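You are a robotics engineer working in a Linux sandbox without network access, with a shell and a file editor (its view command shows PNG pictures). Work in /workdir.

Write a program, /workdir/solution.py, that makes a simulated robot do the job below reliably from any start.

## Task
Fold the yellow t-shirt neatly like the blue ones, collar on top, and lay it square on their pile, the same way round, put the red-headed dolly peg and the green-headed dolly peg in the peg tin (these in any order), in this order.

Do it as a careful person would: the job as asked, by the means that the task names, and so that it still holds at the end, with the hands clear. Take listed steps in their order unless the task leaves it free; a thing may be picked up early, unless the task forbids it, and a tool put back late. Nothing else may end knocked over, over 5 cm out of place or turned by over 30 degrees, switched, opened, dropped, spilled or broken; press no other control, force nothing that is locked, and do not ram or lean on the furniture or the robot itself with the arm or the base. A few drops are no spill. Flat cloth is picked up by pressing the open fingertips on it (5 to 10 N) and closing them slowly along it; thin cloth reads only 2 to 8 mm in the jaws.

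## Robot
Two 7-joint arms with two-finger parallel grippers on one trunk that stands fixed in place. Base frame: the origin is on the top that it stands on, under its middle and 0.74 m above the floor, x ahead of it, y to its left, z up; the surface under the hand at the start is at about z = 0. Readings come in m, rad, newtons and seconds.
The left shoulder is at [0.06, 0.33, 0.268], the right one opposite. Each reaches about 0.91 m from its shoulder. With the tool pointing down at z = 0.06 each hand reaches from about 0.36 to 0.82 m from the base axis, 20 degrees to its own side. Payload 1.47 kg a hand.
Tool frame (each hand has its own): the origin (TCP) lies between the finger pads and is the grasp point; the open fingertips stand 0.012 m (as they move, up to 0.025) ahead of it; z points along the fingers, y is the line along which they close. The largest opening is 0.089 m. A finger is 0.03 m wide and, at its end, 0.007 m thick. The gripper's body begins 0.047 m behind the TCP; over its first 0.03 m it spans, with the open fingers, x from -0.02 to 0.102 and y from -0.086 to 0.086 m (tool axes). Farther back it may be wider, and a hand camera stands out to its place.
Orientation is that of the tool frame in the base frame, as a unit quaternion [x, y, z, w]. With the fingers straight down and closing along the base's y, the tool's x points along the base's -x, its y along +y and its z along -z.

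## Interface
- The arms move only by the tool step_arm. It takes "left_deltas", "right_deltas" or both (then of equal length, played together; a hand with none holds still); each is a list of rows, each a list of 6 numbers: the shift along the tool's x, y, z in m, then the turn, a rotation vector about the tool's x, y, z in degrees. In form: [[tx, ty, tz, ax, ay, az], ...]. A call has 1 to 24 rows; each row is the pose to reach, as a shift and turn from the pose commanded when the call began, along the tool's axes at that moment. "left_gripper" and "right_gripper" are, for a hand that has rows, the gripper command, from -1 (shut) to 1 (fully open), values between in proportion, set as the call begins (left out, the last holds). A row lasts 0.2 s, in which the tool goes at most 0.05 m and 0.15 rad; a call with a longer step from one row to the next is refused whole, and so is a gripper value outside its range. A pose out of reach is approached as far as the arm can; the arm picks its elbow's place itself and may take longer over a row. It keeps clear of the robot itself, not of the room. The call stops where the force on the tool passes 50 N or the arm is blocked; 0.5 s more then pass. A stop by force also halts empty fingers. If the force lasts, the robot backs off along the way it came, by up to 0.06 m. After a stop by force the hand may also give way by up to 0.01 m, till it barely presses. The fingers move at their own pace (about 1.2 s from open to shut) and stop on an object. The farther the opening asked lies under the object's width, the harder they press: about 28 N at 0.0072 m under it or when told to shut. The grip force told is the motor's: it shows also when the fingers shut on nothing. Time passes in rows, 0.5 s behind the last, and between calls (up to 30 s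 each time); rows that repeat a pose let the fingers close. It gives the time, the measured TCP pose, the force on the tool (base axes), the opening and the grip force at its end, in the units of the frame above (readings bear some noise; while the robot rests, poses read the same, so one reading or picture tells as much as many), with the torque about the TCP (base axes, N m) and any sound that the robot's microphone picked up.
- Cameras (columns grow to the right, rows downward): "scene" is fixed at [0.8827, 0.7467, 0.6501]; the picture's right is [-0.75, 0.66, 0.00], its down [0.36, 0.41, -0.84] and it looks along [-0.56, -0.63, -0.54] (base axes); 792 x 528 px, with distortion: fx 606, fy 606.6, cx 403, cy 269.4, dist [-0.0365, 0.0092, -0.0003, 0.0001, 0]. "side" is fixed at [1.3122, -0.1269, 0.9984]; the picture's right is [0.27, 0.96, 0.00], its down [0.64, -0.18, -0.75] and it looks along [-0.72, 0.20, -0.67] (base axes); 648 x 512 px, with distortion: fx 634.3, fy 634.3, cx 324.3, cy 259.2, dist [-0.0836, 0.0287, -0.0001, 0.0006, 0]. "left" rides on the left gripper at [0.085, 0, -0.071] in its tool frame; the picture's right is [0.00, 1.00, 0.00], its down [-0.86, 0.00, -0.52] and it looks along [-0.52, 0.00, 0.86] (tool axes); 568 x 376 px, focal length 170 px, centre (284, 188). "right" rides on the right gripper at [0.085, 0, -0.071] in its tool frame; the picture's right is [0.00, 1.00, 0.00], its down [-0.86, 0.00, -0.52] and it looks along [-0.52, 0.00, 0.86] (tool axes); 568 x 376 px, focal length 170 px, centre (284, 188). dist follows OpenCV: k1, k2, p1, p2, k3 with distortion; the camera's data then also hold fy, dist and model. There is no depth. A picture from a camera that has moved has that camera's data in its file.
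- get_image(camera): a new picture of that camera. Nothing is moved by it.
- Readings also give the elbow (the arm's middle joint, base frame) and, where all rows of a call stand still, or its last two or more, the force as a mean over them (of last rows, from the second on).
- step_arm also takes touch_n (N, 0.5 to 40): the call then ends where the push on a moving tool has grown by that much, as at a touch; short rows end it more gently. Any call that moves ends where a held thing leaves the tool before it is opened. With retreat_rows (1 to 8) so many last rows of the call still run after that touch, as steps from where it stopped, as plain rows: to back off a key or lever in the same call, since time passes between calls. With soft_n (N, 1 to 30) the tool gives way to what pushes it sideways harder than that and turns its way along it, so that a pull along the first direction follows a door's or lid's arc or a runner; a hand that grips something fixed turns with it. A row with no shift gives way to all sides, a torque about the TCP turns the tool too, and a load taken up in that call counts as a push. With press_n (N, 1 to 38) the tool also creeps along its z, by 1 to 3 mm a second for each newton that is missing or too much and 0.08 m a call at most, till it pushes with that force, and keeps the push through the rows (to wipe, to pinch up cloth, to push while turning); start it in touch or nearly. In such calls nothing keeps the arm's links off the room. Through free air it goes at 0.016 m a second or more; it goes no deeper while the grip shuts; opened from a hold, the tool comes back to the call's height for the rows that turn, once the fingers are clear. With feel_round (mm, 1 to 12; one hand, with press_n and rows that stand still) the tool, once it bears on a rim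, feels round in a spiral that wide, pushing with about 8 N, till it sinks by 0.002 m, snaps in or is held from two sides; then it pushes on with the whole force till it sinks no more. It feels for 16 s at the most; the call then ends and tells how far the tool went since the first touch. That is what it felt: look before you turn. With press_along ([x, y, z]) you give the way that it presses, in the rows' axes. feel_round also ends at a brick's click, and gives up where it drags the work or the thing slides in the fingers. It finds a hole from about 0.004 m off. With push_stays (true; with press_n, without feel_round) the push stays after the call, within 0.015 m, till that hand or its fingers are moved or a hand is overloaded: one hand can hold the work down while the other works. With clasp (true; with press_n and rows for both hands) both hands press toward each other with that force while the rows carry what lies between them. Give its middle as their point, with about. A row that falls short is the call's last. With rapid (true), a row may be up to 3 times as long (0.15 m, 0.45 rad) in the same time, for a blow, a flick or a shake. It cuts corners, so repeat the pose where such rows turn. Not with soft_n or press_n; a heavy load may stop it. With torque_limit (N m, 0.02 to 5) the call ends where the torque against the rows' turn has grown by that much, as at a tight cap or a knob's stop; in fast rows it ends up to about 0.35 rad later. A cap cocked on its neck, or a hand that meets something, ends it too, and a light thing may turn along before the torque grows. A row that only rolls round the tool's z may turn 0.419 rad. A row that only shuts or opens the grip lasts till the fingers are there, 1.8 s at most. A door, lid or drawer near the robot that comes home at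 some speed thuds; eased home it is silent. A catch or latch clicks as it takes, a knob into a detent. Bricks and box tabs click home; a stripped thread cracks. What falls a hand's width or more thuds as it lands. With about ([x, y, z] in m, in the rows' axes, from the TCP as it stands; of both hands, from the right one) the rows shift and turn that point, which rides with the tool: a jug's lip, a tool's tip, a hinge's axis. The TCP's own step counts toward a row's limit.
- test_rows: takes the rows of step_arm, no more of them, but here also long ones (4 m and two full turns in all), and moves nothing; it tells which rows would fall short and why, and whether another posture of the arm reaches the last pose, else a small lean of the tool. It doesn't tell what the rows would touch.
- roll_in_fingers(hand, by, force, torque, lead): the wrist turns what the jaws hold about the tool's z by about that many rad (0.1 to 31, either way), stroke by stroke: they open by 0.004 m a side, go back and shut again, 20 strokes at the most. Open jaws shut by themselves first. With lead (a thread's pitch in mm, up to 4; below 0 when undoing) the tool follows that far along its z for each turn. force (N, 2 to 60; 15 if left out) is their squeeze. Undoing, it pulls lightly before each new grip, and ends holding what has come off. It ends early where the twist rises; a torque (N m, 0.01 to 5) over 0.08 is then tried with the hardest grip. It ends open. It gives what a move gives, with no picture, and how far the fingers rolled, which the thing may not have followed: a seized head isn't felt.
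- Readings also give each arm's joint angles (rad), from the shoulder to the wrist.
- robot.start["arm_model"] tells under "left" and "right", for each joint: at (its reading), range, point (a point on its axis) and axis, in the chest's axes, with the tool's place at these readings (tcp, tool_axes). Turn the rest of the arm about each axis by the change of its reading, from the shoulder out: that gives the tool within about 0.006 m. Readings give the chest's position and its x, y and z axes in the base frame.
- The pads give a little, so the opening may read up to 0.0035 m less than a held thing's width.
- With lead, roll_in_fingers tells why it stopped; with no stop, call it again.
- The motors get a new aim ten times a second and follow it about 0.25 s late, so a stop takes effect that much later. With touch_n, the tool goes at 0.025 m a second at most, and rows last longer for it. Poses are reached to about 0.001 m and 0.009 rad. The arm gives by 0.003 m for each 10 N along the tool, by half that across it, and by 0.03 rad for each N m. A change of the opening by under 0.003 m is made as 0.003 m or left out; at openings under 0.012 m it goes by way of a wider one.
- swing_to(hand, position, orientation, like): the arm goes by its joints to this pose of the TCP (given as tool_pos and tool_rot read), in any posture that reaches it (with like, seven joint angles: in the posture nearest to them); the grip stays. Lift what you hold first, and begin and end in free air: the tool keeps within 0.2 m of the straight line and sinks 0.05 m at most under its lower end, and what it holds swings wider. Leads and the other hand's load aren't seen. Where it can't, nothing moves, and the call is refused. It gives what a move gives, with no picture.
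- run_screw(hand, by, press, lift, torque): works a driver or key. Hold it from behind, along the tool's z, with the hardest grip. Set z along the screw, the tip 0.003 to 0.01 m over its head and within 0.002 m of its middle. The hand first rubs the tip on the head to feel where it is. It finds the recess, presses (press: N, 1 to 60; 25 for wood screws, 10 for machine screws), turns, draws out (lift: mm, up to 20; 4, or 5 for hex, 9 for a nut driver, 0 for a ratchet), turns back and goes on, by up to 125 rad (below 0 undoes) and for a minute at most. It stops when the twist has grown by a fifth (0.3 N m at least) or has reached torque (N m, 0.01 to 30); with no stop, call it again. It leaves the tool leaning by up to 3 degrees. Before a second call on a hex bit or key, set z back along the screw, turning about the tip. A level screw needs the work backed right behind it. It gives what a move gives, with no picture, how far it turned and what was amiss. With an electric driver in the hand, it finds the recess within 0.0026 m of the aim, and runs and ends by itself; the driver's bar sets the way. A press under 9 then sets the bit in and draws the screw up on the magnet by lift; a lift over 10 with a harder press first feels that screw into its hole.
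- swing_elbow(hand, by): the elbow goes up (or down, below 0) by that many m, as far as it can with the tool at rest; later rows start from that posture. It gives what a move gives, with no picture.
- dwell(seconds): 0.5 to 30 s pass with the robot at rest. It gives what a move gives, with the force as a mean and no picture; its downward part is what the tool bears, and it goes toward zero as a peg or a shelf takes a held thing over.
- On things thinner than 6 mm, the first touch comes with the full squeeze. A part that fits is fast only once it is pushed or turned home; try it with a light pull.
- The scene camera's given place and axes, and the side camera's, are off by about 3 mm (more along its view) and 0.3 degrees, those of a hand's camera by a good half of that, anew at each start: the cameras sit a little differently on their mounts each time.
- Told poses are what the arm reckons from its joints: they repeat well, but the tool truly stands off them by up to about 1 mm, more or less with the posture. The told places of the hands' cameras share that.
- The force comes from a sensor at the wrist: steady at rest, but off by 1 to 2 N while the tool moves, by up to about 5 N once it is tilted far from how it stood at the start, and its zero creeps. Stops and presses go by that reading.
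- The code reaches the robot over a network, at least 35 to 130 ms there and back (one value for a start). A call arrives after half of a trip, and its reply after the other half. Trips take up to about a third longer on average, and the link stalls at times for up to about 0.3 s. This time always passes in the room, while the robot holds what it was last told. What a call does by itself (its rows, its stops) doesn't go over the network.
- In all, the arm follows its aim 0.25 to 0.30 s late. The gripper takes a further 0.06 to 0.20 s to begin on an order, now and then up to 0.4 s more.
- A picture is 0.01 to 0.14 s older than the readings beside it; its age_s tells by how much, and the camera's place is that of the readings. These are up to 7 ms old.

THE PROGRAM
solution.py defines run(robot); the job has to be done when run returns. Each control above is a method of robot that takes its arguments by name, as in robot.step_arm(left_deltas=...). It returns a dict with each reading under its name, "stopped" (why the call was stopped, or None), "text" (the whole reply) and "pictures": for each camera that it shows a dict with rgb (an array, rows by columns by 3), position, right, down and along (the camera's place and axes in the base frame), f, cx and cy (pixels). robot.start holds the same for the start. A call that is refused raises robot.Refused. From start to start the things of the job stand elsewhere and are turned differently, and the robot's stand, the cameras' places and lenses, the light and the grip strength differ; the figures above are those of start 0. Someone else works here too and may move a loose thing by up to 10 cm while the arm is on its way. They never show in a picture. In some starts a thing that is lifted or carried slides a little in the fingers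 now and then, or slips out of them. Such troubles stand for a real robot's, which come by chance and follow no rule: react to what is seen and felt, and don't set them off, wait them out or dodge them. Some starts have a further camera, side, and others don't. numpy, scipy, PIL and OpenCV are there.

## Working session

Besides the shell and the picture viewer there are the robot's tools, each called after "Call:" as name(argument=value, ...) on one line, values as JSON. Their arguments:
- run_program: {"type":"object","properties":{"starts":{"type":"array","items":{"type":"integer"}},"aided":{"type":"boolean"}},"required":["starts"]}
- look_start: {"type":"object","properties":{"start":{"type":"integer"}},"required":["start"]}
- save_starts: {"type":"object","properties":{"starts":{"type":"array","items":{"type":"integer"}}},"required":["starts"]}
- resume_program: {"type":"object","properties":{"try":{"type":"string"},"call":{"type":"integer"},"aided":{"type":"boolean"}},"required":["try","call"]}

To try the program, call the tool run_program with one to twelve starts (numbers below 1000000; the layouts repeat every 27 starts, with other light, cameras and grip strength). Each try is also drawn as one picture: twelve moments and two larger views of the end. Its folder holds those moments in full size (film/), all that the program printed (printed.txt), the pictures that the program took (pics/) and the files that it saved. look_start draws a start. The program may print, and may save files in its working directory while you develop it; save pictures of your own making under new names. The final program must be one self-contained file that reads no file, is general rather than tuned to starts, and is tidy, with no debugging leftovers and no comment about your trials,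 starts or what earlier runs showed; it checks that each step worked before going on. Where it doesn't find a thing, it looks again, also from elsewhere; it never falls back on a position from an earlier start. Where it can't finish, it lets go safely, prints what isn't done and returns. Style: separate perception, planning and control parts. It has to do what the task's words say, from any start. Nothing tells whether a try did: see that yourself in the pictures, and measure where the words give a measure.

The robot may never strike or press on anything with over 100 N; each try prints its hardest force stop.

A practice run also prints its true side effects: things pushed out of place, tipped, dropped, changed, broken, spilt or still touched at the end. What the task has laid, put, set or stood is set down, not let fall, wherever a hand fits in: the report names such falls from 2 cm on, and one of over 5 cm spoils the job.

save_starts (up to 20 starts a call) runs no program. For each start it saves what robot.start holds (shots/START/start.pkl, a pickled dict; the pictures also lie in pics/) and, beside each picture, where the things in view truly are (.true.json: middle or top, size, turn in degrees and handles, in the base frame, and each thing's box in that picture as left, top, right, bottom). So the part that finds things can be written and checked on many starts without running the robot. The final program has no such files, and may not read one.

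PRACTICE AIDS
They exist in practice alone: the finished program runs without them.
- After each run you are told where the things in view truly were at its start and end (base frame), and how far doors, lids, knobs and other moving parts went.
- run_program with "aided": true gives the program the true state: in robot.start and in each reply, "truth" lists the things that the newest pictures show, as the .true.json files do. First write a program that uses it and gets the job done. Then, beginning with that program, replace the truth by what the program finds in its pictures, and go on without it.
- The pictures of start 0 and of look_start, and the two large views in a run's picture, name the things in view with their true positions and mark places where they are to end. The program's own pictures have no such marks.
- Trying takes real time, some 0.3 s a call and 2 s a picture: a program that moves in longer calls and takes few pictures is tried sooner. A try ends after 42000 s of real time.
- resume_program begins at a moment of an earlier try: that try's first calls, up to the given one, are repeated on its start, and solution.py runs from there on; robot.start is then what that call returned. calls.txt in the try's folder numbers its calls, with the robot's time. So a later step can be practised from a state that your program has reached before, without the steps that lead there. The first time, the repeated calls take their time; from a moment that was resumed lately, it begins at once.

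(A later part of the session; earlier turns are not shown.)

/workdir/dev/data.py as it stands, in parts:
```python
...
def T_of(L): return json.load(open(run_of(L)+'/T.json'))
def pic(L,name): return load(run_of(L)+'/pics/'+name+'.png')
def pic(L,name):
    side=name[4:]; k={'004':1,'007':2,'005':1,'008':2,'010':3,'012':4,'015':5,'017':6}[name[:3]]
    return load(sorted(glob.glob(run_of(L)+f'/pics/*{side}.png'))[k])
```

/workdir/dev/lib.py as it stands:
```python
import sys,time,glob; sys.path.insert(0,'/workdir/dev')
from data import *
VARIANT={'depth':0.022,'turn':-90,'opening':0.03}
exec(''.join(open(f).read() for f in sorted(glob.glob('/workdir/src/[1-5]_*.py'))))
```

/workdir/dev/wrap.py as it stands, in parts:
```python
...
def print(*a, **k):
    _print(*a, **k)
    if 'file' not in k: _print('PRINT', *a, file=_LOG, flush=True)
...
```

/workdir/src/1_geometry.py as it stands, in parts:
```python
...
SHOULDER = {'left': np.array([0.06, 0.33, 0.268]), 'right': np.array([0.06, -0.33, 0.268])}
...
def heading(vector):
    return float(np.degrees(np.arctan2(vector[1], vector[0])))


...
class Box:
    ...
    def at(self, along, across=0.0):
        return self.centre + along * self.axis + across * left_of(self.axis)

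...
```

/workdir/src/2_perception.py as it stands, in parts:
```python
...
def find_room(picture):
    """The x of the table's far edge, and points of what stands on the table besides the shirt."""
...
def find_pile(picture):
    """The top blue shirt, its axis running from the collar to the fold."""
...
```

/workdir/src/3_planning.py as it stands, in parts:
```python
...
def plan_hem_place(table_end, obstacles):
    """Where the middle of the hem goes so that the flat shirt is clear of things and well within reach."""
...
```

```bash
cd /workdir; cat dev/a_full.py dev/wrap.py dev/build.py dev/mock2.py dev/story.py dev/logs.py dev/data.py dev/cam.py; ls runs | tail -20; nproc
```

```text
VARIANT = {}
_snap_after('carry_cloth', ('scene', 'side'))
_do_shirt = Job.do_shirt
def do_shirt(self):
    self.robot.cap = self.robot.t + 160
    try: _do_shirt(self)
    except (Enough, Trouble) as e:
        self.robot.cap = 1e9; print('shirt given up', repr(e)); self.arms.let_go()
    self.robot.cap = self.robot.t + 75
Job.do_shirt = do_shirt
def run(robot):
    L = layout_of(robot)
    VARIANT.update(depth=0.022, turn=-90 if L in (0, 3, 5, 11, 16, 26) else 0, opening=0.03)
    say('layout', L, VARIANT)
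    try: _run(Spy(robot))
    except Enough: print('time cap')


# ------------------------------------------------------------------ development add-on
import time as _time, pickle as _pickle
_LOG = open('log.txt', 'w')
def say(*a): print(*a, file=_LOG, flush=True)
def _things(rep):
    T = rep.get('truth', []); T = T if isinstance(T, list) else T['things']
    out = {}
    for t in T:
        if 'centre' in t and (t['name'] not in out or t['centre'][2] > out[t['name']]['centre'][2]): out[t['name']] = t
    return out
def _fmt(b):
    if isinstance(b, Box): return '(%.3f %.3f a%.0f L%.3f W%.3f)' % (*b.centre, heading(b.axis), b.length, b.width)
    if isinstance(b, Cloth): return 'cloth area %.3f hem %s body %s packet %s' % (b.area, _fmt(_F['find_hem'](b)), _fmt(_F['find_body'](b)), _fmt(_F['find_packet'](b)))
    if isinstance(b, dict): return str({k: np.round(v, 3).tolist() for k, v in b.items()})
    return str(b)
_F = {k: globals()[k] for k in ('find_hem', 'find_body', 'find_packet', 'find_cloth', 'find_pile', 'find_tin', 'find_peg', 'heads_in_tin')}
def _logged(name):
    def f(*a):
        t = _time.process_time(); r = _F[name](*a); say('      ', name, a[1] if name == 'find_peg' else '', _fmt(r), 'cpu %.2f' % (_time.process_time() - t)); return r
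    return f
for _k in ('find_cloth', 'find_pile', 'find_tin', 'find_peg', 'heads_in_tin'): globals()[_k] = _logged(_k)
class Enough(Exception): pass
class Spy:
    def __init__(s, robot):
        s.r = robot; s.start = robot.start; s.Refused = robot.Refused; s.n = 0; s.t0 = _time.time(); s.seen = {}; s.t = 0
    def where(s):
        import sys
        f, out = sys._getframe(2), []
        while f:
            n = f.f_code.co_name
            if not n.startswith(('_', '<')) and n not in ('run', 'achieve', 'do_shirt', 'spread', 'move', 'travel') and 'Job' in str(type(f.f_locals.get('self'))) + ('Job' if 'Arms' in str(type(f.f_locals.get('self'))) else '') and n not in out: out.append(n)
            f = f.f_back
        return '/'.join(out[::-1])
    def log(s, l, w):
        s.n += 1; s.t = l['t']
        say(f"[{_time.time()-s.t0:.0f}s t={l['t']:.1f} c{s.n}] {w}", *[f"{h[0]}:{np.round(l[h+'_tool_pos'],3)} F{np.round(l[h+'_contact_force'],1)} w{l[h+'_width']*1000:.1f}" for h in HANDS], (l['stopped'] or '')[:90])
        extra = [t for t in l['text'].split('\n') if t and not t.startswith(('left_', 'right_', 'chest', 't:', 'left joints allow', 'right joints allow'))]
        if extra and not l['stopped']: say('     TEXT', ' | '.join(extra)[:400])
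        return l
    cap = 1e9
    def step_arm(s, **a):
        if s.t > s.cap: raise Enough()
        return s.log(s.r.step_arm(**a), s.where())
    def swing_to(s, **a): return s.log(s.r.swing_to(**a), 'swing')
    def get_image(s, camera):
        r = s.r.get_image(camera=camera); s.n += 1
        for k, t in _things(r).items():
            d = {q: t[q] for q in ('centre', 'yaw', 'tilt', 'corners', 'own_corners', 'neck', 'lies_open', 'top_z') if q in t}
            d.update({q: t[q] for q in t if q not in d and q not in ('name', 'size', 'box', 'foot_top_z', 'box_px') and 'yellow' in k})
            if d != s.seen.get(k) and any(w in k for w in ('shirt', 'peg')) and 'board' not in k: say('     truth', k, d)
            s.seen[k] = d
        say(f'   c{s.n} photo {camera}')
        return r
def _snap_after(name, cams):
    old = getattr(Arms, name)
    def f(self, *a, **k):
        try: return old(self, *a, **k)
        finally:
            for c in cams:
                if c in self.robot.start['pictures'] or c == 'scene': self.robot.get_image(camera=c)
    setattr(Arms, name, f)
_print = print
def print(*a, **k):
    _print(*a, **k)
    if 'file' not in k: _print('PRINT', *a, file=_LOG, flush=True)
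_run = run
def layout_of(robot):
    c = np.array(_things(robot.start)['yellow t-shirt']['centre'][:2])
    return int(np.linalg.norm(np.array(TINS) - c, axis=1).argmin())
"""build.py [addon.py]: solution.py = src (+ wrap + addon)"""
import sys,glob,json; sys.path.insert(0,'/workdir/dev')
s=''.join(open(f).read() for f in sorted(glob.glob('/workdir/src/[1-5]_*.py')))
if sys.argv[1:]:
    from data import T_of
    s+=open('/workdir/dev/wrap.py').read()+'TINS = '+json.dumps([T_of(L)['yellow t-shirt']['centre'][:2] for L in range(27)])+'\n'+open(sys.argv[1]).read()
compile(s,'s','exec'); open('/workdir/solution.py','w').write(s)
"""Dry run of the whole program with canned perception."""
import sys,copy,pickle; sys.path.insert(0,'/workdir/dev')
import lib
from lib import *
from mock import skeleton, Refused, SH, Rot
G=lib.__dict__
REAL={k:G[k] for k in ('find_cloth','find_room','find_free_table','find_pile','find_tin','find_peg','heads_in_tin')}
def canned(f,h=0.005): return REAL['find_cloth'](load('/workdir/runs/'+f),h)
CAN={'S1':canned('006_start26/pics/014_right.png'),'S1b':canned('006_start1/pics/014_right.png'),'flat':canned('006_start26/pics/030_right.png'),'one':canned('007_start26/pics/048_right.png'),'strip':canned('010_start26/pics/070_right.png'),'packet':canned('010_start26/pics/085_right.png')}
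def moved(c,frm,to,turn=0,stretch=None):
    R=np.array([direction(turn),direction(turn+90)]); f=lambda p:(p-frm)@R+to
    return Cloth(f(c.points),c.area,None if c.print_at is None else f(c.print_at))
class Mock:
    Refused=Refused
    def __init__(s,L,quiet=False):
        s.L=L; s.T=T_of(L); s.start=pickle.load(open(f'/workdir/shots/{L}/start.pkl','rb')); s.st=dict(s.start); s.calls=s.shots=0; s.held=0.004; s.span=None; s.trace=[]; s.quiet=quiet
    def where(s):
        import inspect
        return '/'.join([f.function for f in inspect.stack()[2:] if f.function in ('survey','clear_pegs_from_pile','drag_heap','far_tip','stretch_by_sleeves','smooth_hem','lay_by_hem','fold','fold_in_half','bring_to_pile','slide_in','tug','pick_peg','set_peg_down','stow_peg','look_from','pinch','release','carry_cloth','let_go')][::-1])
    def swing_to(s,hand,position,orientation,like):
        st=dict(s.st); st[hand+'_tool_pos']=position; st[hand+'_tool_rot']=orientation; st[hand+'_joint angles']=like; st['t']+=2; st['stopped']=None; s.st=st; s.calls+=1; return st
    def step_arm(s,**a):
        import json; json.dumps(a)
        s.calls+=1; st=dict(s.st); st['pictures']={}; st['stopped']=None; st['text']=''
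        H=[h for h in SH if h+'_deltas' in a]; n=len(a[H[0]+'_deltas']); assert 1<=n<=24 and all(len(a[h+'_deltas'])==n for h in H)
        k=3 if a.get('rapid') else 1
        base={h:(np.array(st[h+'_tool_pos']),Rot.from_quat(st[h+'_tool_rot']).as_matrix()) for h in SH}; cur=dict(base); worst=(9,0); bad={}; dt=0; low=9
        for i in range(n):
            step=0
            for h in H:
                r=np.array(a[h+'_deltas'][i]); p=base[h][0]+base[h][1]@r[:3]; R=base[h][1]@Rot.from_rotvec(r[3:],degrees=True).as_matrix()
                step=max(step,np.linalg.norm(p-cur[h][0]))
                if np.linalg.norm(p-cur[h][0])>0.05*k+1e-6 or Rot.from_matrix(cur[h][1].T@R).magnitude()>0.15*k+1e-6: raise Refused(f'row {i} too long {np.linalg.norm(p-cur[h][0])} {Rot.from_matrix(cur[h][1].T@R).magnitude()}')
                bear=lambda p:np.arctan2(p[1]-SH[h][1],p[0]-SH[h][0])
                dq=Rot.from_matrix(R@cur[h][1].T).as_rotvec(); zz=-R[:,2]
                dy=(dq@zz+dq[2])/(1+zz[2])-(bear(p)-bear(cur[h][0]))
                J=list(st[h+'_joint angles']); J[6]+=dy*(1 if h=='left' else -1); st[h+'_joint angles']=J
                if abs(J[6])>2.95: bad[h+' j7']=round(J[6],2)
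                cur[h]=(p,R); D=skeleton(h,p,R)[1]
                if D>0.645: bad[f'{h} far']=max(round(D,3),bad.get(f'{h} far',0))
                if D<0.14: bad[f'{h} near']=min(round(D,3),bad.get(f'{h} near',9))
            dt+=max(0.2,step/0.025) if 'touch_n' in a else 0.2
            A,B=skeleton('left',*cur['left'])[0],skeleton('right',*cur['right'])[0]
            c=min(np.linalg.norm(p-q)-r-t for p,r in A for q,t in B); worst=min(worst,(c,i))
            if 'touch_n' in a and len(H)==2 and s.span and cur['left'][0][1]-cur['right'][0][1]>s.span: st['stopped']='touch'; break
        w=s.where()
        if worst[0]<0.008 or bad: print(f'  L{s.L} c{s.calls} {w}: clearance {worst[0]:.3f} row {worst[1]}/{n}',bad,{h[0]:cur[h][0].round(2).tolist() for h in SH})
        for h in H:
            st[h+'_tool_pos']=list(cur[h][0]); st[h+'_tool_rot']=list(Rot.from_matrix(cur[h][1]).as_quat())
            if 'press_n' in a: st[h+'_contact_force']=[0,0,a['press_n']]
            elif np.abs(a[h+'_deltas']).max()>0: st[h+'_contact_force']=[0,0,0]
            if h+'_gripper' in a:
                assert -1<=a[h+'_gripper']<=1; st[h+'_width']=max(s.held,(a[h+'_gripper']+1)/2*0.089)
        st['t']+=dt+0.6+0.8*('press_n' in a); s.st=st; s.trace.append((w,n,round(dt,1),{h:cur[h][0].round(3).tolist() for h in H})); return st
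    def get_image(s,camera):
        s.shots+=1; return {'pictures':{camera:camera}}
def box(t,flip=0):
    return Box(np.array(t['centre'][:2]),direction(t['yaw']+flip),*t['size'][:2])
def dry(L,curl=False,off=(0.02,0.005),verbose=False):
    m=Mock(L); T=m.T; W={'cloth':REAL['find_cloth'](pic(L,'007_right'),0.01),'in':{}}
    pile=REAL['find_pile'](pic(L,'008_left')); pegs={c:box(T[c+'-headed dolly peg']) for c in PEG_COLOURS}
    G['find_cloth']=lambda p,h:W['cloth']; G['find_room']=lambda p:REAL['find_room'](pic(L,'004_right')); G['find_free_table']=lambda p:REAL['find_free_table'](pic(L,'005_left'))
    G['find_pile']=lambda p:pile; G['find_tin']=lambda p,near=None:box(T['peg tin']); G['find_peg']=lambda p,c,near=None:pegs[c]; G['heads_in_tin']=lambda p,t:dict(W['in'])
    class J(Job):
        def drag_heap(s,grip,run_up):
            super().drag_heap(grip,run_up); W['cloth']=moved(W['cloth'],grip[:2],grip[:2]+0.8*(s.arms.pose('left')[:2]-grip[:2]))
        def stretch_by_sleeves(s,c):
            m.span=0.40; super().stretch_by_sleeves(c); k=CAN['S1b' if curl else 'S1']; W['cloth']=moved(k,find_hem(k).centre,np.array([0.493,s.hem_place[1]-0.015]))
        def smooth_hem(s,hem):
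            super().smooth_hem(hem); W['cloth']=moved(CAN['S1'],find_hem(CAN['S1']).centre,hem.centre)
        def lay_by_hem(s,hem):
            m.span=hem.width-0.02; super().lay_by_hem(hem); b=find_body(CAN['flat']); W['cloth']=moved(CAN['flat'],b.at(b.length/2),s.hem_place); W['next']=['one','strip']
        def fold_side(s,side):
            rel=s.arms.release
            def release(*a):
                rel(*a); k=CAN[W['next'].pop(0)]; b=find_body(k); W['cloth']=moved(k,b.at(b.length/2),s.hem_place)
            s.arms.release=release; r=super().fold_side(side); del s.arms.release; return r
        def put(s,centre,axis):
            k=CAN['packet']; b=find_packet(k); loc=b.local(k.points); n=Box(centre,axis,0,0)
            f=lambda l:centre+np.outer(l[:,0]*1.07,axis)+np.outer(l[:,1]*0.97,left_of(axis))
            W['cloth']=Cloth(f(loc),k.area*1.04,f(b.local(k.print_at)[None])[0])
        def fold_in_half(s,c):
            super().fold_in_half(c); s.put(s.hem_place+[0.04-0.115,0],-AHEAD)
        def slide_in(s,p):
            super().slide_in(p); s.put(s.cloth_place,p.axis)
        def bring_to_pile(s,c):
            W['carry']=None; old=G['Carry']
            class C(old):
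                def __init__(q,*a): super().__init__(*a); W['carry']=q
            G['Carry']=C
            try: super().bring_to_pile(c)
            finally: G['Carry']=old
            q=W['carry']
            if q: s.put(q.target.centre+(np.array(off) if q.surface else 0),q.target.axis)
        def tug(s,c):
            super().tug(c); s.put(pile.centre,pile.axis)
        def pick_peg(s,p,c):
            m.held=0.016; W['c']=c; super().pick_peg(p,c)
        def set_peg_down(s,bed,floor):
            super().set_peg_down(bed,floor); m.held=0.004
            if floor: W['in'][W['c']]=bed.at(0.037)
            else: pegs[W['c']]=bed; print('  moved aside',W['c'],bed.centre.round(3))
            return True
    old=G['Job']; G['Job']=J
    try: G['run'](m)
    finally: G['Job']=old
    print('L',L,'t',round(m.st['t'],1),'calls',m.calls,'shots',m.shots)
    if verbose:
        for t in m.trace: print(t)
    return m
if __name__=='__main__':
    for L in map(int,sys.argv[2:]) if sys.argv[2:] else range(27): dry(L,curl=L%3==0,verbose='v' in sys.argv[1])
import sys,re; sys.path.insert(0,'/workdir/dev')
from logs import *
def looks(run):
    out=[]
    for f,c,T,nxt,last in photos(run):
        if 'find_cloth' in nxt: out.append((f,c,T,nxt,last))
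    return out
def actions(run):
    seq=[]
    for l in open(run+'/log.txt'):
        m=re.match(r'\[\d+s t=([\d.]+) c(\d+)\] (\S+)',l)
        if m:
            w=[x for x in m.group(3).split('/') if x in ('drag_heap','stretch_by_sleeves','smooth_hem','lay_by_hem','fold','fold_in_half','bring_to_pile','slide_in','tug','let_go','do_pegs')]
            if w and (not seq or seq[-1][0]!=w[-1] or seq[-1][2]): seq.append([w[-1],int(m.group(2)),False])
            if not w and seq: seq[-1][2]=True
            if w and w[0]=='do_pegs': break
    return seq
def top_of(f,T,px=200,size=0.6):
    c=load(f); t=T['yellow t-shirt']['centre']; z=0.06 if t[2]>0.045 else 0.005
    return ortho(c,max(0.04,t[0]-size/2),max(0.04,t[0]-size/2)+size,t[1]-size/2,t[1]+size/2,res=size/px,z=z)[:px,:px,::-1].copy()
if __name__=='__main__':
    runs=sorted(glob.glob(f'/workdir/runs/{sys.argv[1]}_*'),key=lambda r:int(r.split('start')[1]))
    if sys.argv[3:]: runs=[r for r in runs if r.split('start')[1] in sys.argv[3:]]
    N=int(sys.argv[2]); ims=[];lab=[]
    for run in runs:
        A=actions(run); n=run.split('start')[1]
        print(n,' '.join(f'{a[:9]}@{c}' for a,c,_ in A))
        L=[x for x in looks(run) if x[1]>A[0][1]][:N]
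        for f,c,T,nxt,last in L:
            ims.append(top_of(f,T,1600//N)); lab.append(f'{n} c{c} '+[a for a,k,_ in A if k<c][-1][:9])
        ims+=[None]*(N-len(L)); lab+=['']*(N-len(L))
    cv2.imwrite('/workdir/tmp/a.png',montage(ims,N,None,lab))
import sys,re,ast; sys.path.insert(0,'/workdir/dev')
from lib import *
def photos(run):
    """(file, call, truth so far, following log lines, preceding call line) for each photo of a run"""
    log=open(run+'/log.txt').read().split('\n'); cnt={}; T={}; out=[]; last=''
    for i,l in enumerate(log):
        m=re.match(r'\s+truth (.*?) (\{.*)',l)
        if m: T[m.group(1)]=ast.literal_eval(m.group(2))
        if l.startswith('['): last=l
        m=re.match(r'\s+c(\d+) photo (\w+)',l)
        if m:
            cam=m.group(2); fs=[f for f in sorted(glob.glob(f'{run}/pics/*_{cam}.png')) if not f.split('/')[-1].startswith('000')]
            k=cnt.get(cam,0); cnt[cam]=k+1
            if k<len(fs): out.append((fs[k],int(m.group(1)),dict(T),log[i+1] if i+1<len(log) else '',last))
    return out
import sys,glob,json; sys.path.insert(0,'/workdir/dev')
from tops import *
def run_of(L): return glob.glob(f'/workdir/runs/01[123]_start{L+27}')[0]
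def T_of(L): return json.load(open(run_of(L)+'/T.json'))
def pic(L,name): return load(run_of(L)+'/pics/'+name+'.png')
def pic(L,name):
    side=name[4:]; k={'004':1,'007':2,'005':1,'008':2,'010':3,'012':4,'015':5,'017':6}[name[:3]]
    return load(sorted(glob.glob(run_of(L)+f'/pics/*{side}.png'))[k])
import numpy as np, cv2, json, pickle
def load(png):
    c=json.load(open(png[:-4]+'.json')); c={k:(np.array(v) if isinstance(v,list) else v) for k,v in c.items()}
    c['rgb']=cv2.imread(png)[:,:,::-1].copy(); return c
def project(c,P):
    d=P-c['position']; z=d@c['along']; zz=np.maximum(z,1e-6); x=d@c['right']/zz; y=d@c['down']/zz
    r2=x*x+y*y
    if 'dist' in c:
        k1,k2,p1,p2,k3=c['dist']; f=1+k1*r2+k2*r2*r2+k3*r2**3
        x,y=x*f+2*p1*x*y+p2*(r2+2*x*x), y*f+p1*(r2+2*y*y)+2*p2*x*y
    u=c['f']*x+c['cx']; v=c.get('fy',c['f'])*y+c['cy']
    bad=(z<0.01)|(r2>(1.5 if 'dist' in c else 9))
    return np.where(bad,-1e4,u),np.where(bad,-1e4,v)
def ortho(c,x0=-0.1,x1=0.8,y0=-0.7,y1=0.75,res=0.002,z=0.):
    X,Y=np.meshgrid(np.arange(x0,x1,res),np.arange(y0,y1,res),indexing='ij')
    u,v=project(c,np.stack([X,Y,np.full_like(X,z)],-1))
    return cv2.remap(c['rgb'],u.astype('f4'),v.astype('f4'),cv2.INTER_LINEAR)
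014_start19
014_start23
014_start24
014_start26
014_start3
014_start4
014_start5
014_start7
015_start0
015_start1
015_start11
015_start12
015_start16
015_start17
015_start18
015_start24
015_start26
015_start3
015_start5
015_start7
2
```

```bash
cd /workdir; cat > /tmp/q.py <<'E'
import sys; sys.path.insert(0,'/workdir/dev')
from lib import *
for L in range(27):
    T=T_of(L); b=[v for k,v in T.items() if 'blue' in k][0]; t=T['peg tin']
    p=find_pile(pic(L,'008_left')); far=p.at(p.length/2-0.008,-0.066)
    te,ob=find_room(pic(L,'004_right')); hp=plan_hem_place(te,ob)
    print(L,'pile',np.round(b['centre'][:2],3),'ax %.0f L%.3f W%.3f'%(heading(p.axis),p.length,p.width),'rdist %.3f'%np.linalg.norm(far-SHOULDER['right'][:2]),'tin',np.round(t['centre'][:2],2),'end %.3f'%te,'hem',hp.round(2))
print(T['yellow t-shirt']); print(b)
E
python3 /tmp/q.py; grep "truth yellow" runs/015_start0/log.txt | tail -12 | cut -c1-420; tail -5 runs/007_start26/calls.txt; sed -n 50,58p runs/007_start26/calls.txt | cut -c1-200
```

```text
0 pile [0.519 0.51 ] ax 2 L0.228 W0.187 rdist 0.962 tin [0.44 0.3 ] end 0.712 hem [ 0.56 -0.03]
1 pile [0.519 0.41 ] ax 2 L0.226 W0.185 rdist 0.886 tin [0.45 0.18] end 0.708 hem [ 0.55 -0.07]
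2 pile [0.393 0.456] ax -2 L0.227 W0.187 rdist 0.841 tin [0.29 0.26] end 0.574 hem [ 0.53 -0.02]
3 pile [0.519 0.41 ] ax 2 L0.226 W0.185 rdist 0.886 tin [0.44 0.2 ] end 0.712 hem [ 0.56 -0.04]
4 pile [0.519 0.41 ] ax 2 L0.230 W0.187 rdist 0.885 tin [0.44 0.19] end 0.710 hem [ 0.53 -0.05]
5 pile [0.398 0.452] ax 3 L0.228 W0.187 rdist 0.850 tin [0.29 0.26] end 0.576 hem [ 0.53 -0.04]
6 pile [0.363 0.462] ax 3 L0.226 W0.187 rdist 0.842 tin [0.29 0.26] end 0.574 hem [ 0.53 -0.04]
7 pile [0.567 0.405] ax 5 L0.225 W0.185 rdist 0.917 tin [0.44 0.2 ] end 0.712 hem [ 0.55 -0.05]
8 pile [0.508 0.411] ax 2 L0.228 W0.186 rdist 0.880 tin [0.44 0.19] end 0.714 hem [ 0.56 -0.06]
9 pile [0.398 0.449] ax 2 L0.226 W0.186 rdist 0.847 tin [0.29 0.26] end 0.576 hem [ 0.53 -0.05]
10 pile [0.434 0.512] ax -1 L0.229 W0.187 rdist 0.913 tin [0.34 0.3 ] end 0.628 hem [0.56 0.01]
11 pile [0.366 0.56 ] ax -2 L0.226 W0.185 rdist 0.918 tin [0.3  0.34] end 0.578 hem [0.53 0.04]
12 pile [0.531 0.405] ax 4 L0.230 W0.188 rdist 0.893 tin [0.44 0.2 ] end 0.714 hem [ 0.56 -0.04]
13 pile [0.519 0.41 ] ax 2 L0.227 W0.186 rdist 0.886 tin [0.44 0.2 ] end 0.712 hem [ 0.55 -0.04]
14 pile [0.526 0.404] ax 4 L0.227 W0.186 rdist 0.888 tin [0.45 0.2 ] end 0.712 hem [ 0.56 -0.05]
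15 pile [0.48  0.461] ax 1 L0.227 W0.186 rdist 0.898 tin [0.39 0.26] end 0.680 hem [ 0.56 -0.04]
16 pile [0.425 0.556] ax 5 L0.227 W0.187 rdist 0.956 tin [0.3  0.32] end 0.574 hem [0.53 0.04]
17 pile [0.519 0.41 ] ax 2 L0.225 W0.185 rdist 0.886 tin [0.45 0.19] end 0.712 hem [ 0.53 -0.1 ]
18 pile [0.369 0.46 ] ax 2 L0.230 W0.188 rdist 0.842 tin [0.3  0.23] end 0.578 hem [ 0.53 -0.05]
19 pile [0.524 0.41 ] ax 5 L0.226 W0.187 rdist 0.895 tin [0.44 0.2 ] end 0.712 hem [ 0.55 -0.04]
20 pile [0.494 0.457] ax 7 L0.227 W0.186 rdist 0.916 tin [0.39 0.25] end 0.678 hem [ 0.56 -0.04]
21 pile [0.519 0.41 ] ax 2 L0.226 W0.186 rdist 0.885 tin [0.44 0.17] end 0.710 hem [ 0.53 -0.08]
22 pile [0.492 0.46 ] ax -2 L0.227 W0.186 rdist 0.902 tin [0.4  0.25] end 0.678 hem [ 0.56 -0.04]
23 pile [0.519 0.41 ] ax 2 L0.230 W0.189 rdist 0.886 tin [0.44 0.2 ] end 0.712 hem [ 0.56 -0.05]
24 pile [0.329 0.502] ax 3 L0.225 W0.186 rdist 0.859 tin [0.24 0.26] end 0.528 hem [ 0.53 -0.01]
25 pile [0.469 0.46 ] ax 2 L0.228 W0.187 rdist 0.896 tin [0.4  0.22] end 0.682 hem [ 0.56 -0.04]
26 pile [0.413 0.46 ] ax 0 L0.230 W0.188 rdist 0.859 tin [0.34 0.26] end 0.624 hem [ 0.56 -0.04]
{'name': 'yellow t-shirt', 'centre': [0.303, -0.112, 0.032], 'corners': [[0.199, -0.186, 0.009], [0.283, -0.219, 0.002], [0.383, -0.019, 0.003], [0.328, -0.002, 0.004]], 'top_z': 0.111, 'own_corners': [[0.28, -0.035, 0.001], [0.304, -0.104, 0.001], [0.217, -0.183, 0.001], [0.365, -0.04, 0.001]], 'lies_open': 0.21, 'neck': [0.3, -0.199, 0.005]}
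{'name': 'folded blue t-shirt', 'centre': [0.413, 0.46, 0.039], 'size': [0.189, 0.229, 0.021], 'yaw': 89.0, 'tilt': 0, 'foot_top_z': [0.029, 0.05]}
     truth yellow t-shirt {'centre': [0.372, -0.13, 0.135], 'corners': [[0.259, -0.141, 0.251], [0.441, -0.201, 0.068], [0.515, -0.107, 0.003], [0.364, 0.002, 0.002]], 'own_corners': [[0.42, -0.043, 0.014], [0.474, -0.076, 0.014], [0.379, -0.1, 0.198], [0.335, -0.131, 0.194]], 'neck': [0.358, -0.117, 0.258], 'lies_open': 0.2, 'top_z': 0.294}
     truth yellow t-shirt {'centre': [0.372, -0.13, 0.135], 'corners': [[0.259, -0.141, 0.251], [0.441, -0.201, 0.068], [0.515, -0.107, 0.003], [0.364, 0.002, 0.002]], 'own_corners': [[0.42, -0.043, 0.014], [0.474, -0.076, 0.014], [0.378, -0.1, 0.198], [0.335, -0.13, 0.194]], 'neck': [0.358, -0.117, 0.258], 'lies_open': 0.2, 'top_z': 0.294}
     truth yellow t-shirt {'centre': [0.367, -0.059, 0.013], 'corners': [[0.256, -0.123, 0.019], [0.447, -0.197, 0.015], [0.455, 0.042, 0.02], [0.267, 0.052, 0.006]], 'own_corners': [[0.418, -0.031, 0.012], [0.476, -0.071, 0.014], [0.384, -0.021, 0.01], [0.342, -0.038, 0.019]], 'neck': [0.358, 0.059, 0.002], 'lies_open': 0.34, 'top_z': 0.041}
     truth yellow t-shirt {'centre': [0.367, -0.059, 0.013], 'corners': [[0.256, -0.123, 0.019], [0.447, -0.196, 0.015], [0.455, 0.042, 0.02], [0.267, 0.052, 0.006]], 'own_corners': [[0.418, -0.031, 0.012], [0.476, -0.071, 0.014], [0.384, -0.021, 0.01], [0.342, -0.038, 0.019]], 'neck': [0.358, 0.059, 0.002], 'lies_open': 0.34, 'top_z': 0.041}
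     truth yellow t-shirt {'centre': [0.367, -0.06, 0.012], 'corners': [[0.255, -0.126, 0.018], [0.447, -0.197, 0.014], [0.451, 0.049, 0.015], [0.268, 0.066, 0.005]], 'own_corners': [[0.419, -0.034, 0.013], [0.475, -0.071, 0.014], [0.384, -0.021, 0.01], [0.342, -0.038, 0.019]], 'neck': [0.355, 0.075, 0.002], 'lies_open': 0.36, 'top_z': 0.034}
     truth yellow t-shirt {'centre': [0.416, -0.046, 0.237], 'corners': [[0.387, -0.269, 0.221], [0.424, -0.266, 0.2], [0.45, 0.138, 0.31], [0.421, 0.167, 0.335]], 'own_corners': [[0.404, -0.119, 0.067], [0.424, -0.266, 0.2], [0.443, -0.118, 0.147], [0.403, 0.13, 0.201]], 'neck': [0.451, 0.099, 0.268], 'lies_open': 0.2, 'top_z': 0.345}
     truth yellow t-shirt {'centre': [0.415, -0.045, 0.237], 'corners': [[0.382, -0.252, 0.217], [0.439, -0.254, 0.19], [0.45, 0.138, 0.31], [0.397, 0.15, 0.257]], 'own_corners': [[0.416, -0.12, 0.068], [0.431, -0.258, 0.197], [0.432, -0.118, 0.147], [0.393, 0.129, 0.202]], 'neck': [0.45, 0.099, 0.268], 'lies_open': 0.19, 'top_z': 0.345}
     truth yellow t-shirt {'centre': [0.415, -0.047, 0.243], 'corners': [[0.386, -0.27, 0.218], [0.43, -0.268, 0.197], [0.42, 0.174, 0.335], [0.42, 0.174, 0.335]], 'own_corners': [[0.401, -0.121, 0.08], [0.43, -0.268, 0.197], [0.441, -0.12, 0.158], [0.396, 0.126, 0.203]], 'neck': [0.45, 0.099, 0.275], 'lies_open': 0.19, 'top_z': 0.344}
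     truth yellow t-shirt {'centre': [0.415, -0.047, 0.243], 'corners': [[0.388, -0.273, 0.219], [0.428, -0.269, 0.197], [0.42, 0.174, 0.335], [0.42, 0.174, 0.335]], 'own_corners': [[0.4, -0.121, 0.08], [0.428, -0.269, 0.197], [0.442, -0.119, 0.157], [0.396, 0.126, 0.203]], 'neck': [0.45, 0.099, 0.275], 'lies_open': 0.19, 'top_z': 0.344}
     truth yellow t-shirt {'centre': [0.33, -0.05, 0.012], 'corners': [[0.237, 0.144, 0.037], [0.349, -0.258, 0.005], [0.541, -0.101, 0.012], [0.317, 0.142, 0.011]], 'own_corners': [[0.483, -0.141, 0.002], [0.349, -0.258, 0.005], [0.426, -0.131, 0.016], [0.346, 0.112, 0.009]], 'neck': [0.317, 0.091, 0.039], 'lies_open': 0.56, 'top_z': 0.054}
     truth yellow t-shirt {'centre': [0.33, -0.05, 0.012], 'corners': [[0.237, 0.143, 0.037], [0.349, -0.258, 0.005], [0.541, -0.101, 0.012], [0.317, 0.142, 0.011]], 'own_corners': [[0.483, -0.141, 0.002], [0.349, -0.258, 0.005], [0.426, -0.131, 0.016], [0.346, 0.112, 0.009]], 'neck': [0.317, 0.091, 0.039], 'lies_open': 0.56, 'top_z': 0.054}
     truth yellow t-shirt {'centre': [0.33, -0.05, 0.009], 'corners': [[0.228, 0.147, 0.018], [0.337, -0.258, 0.01], [0.542, -0.1, 0.012], [0.281, 0.151, 0.005]], 'own_corners': [[0.483, -0.141, 0.002], [0.35, -0.257, 0.002], [0.426, -0.131, 0.016], [0.346, 0.112, 0.01]], 'neck': [0.323, 0.096, 0.033], 'lies_open': 0.58, 'top_z': 0.046}
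88 115.4 s step_arm
89 117.8 s step_arm
90 117.9 s get_image
91 117.9 s get_image
92 118.0 s get_image
50 74.8 s get_image
51 77.3 s step_arm
52 78.8 s step_arm
53 78.9 s get_image
54 79.0 s get_image
55 80.8 s step_arm
56 82.1 s step_arm
57 83.3 s step_arm
58 84.8 s step_arm
```

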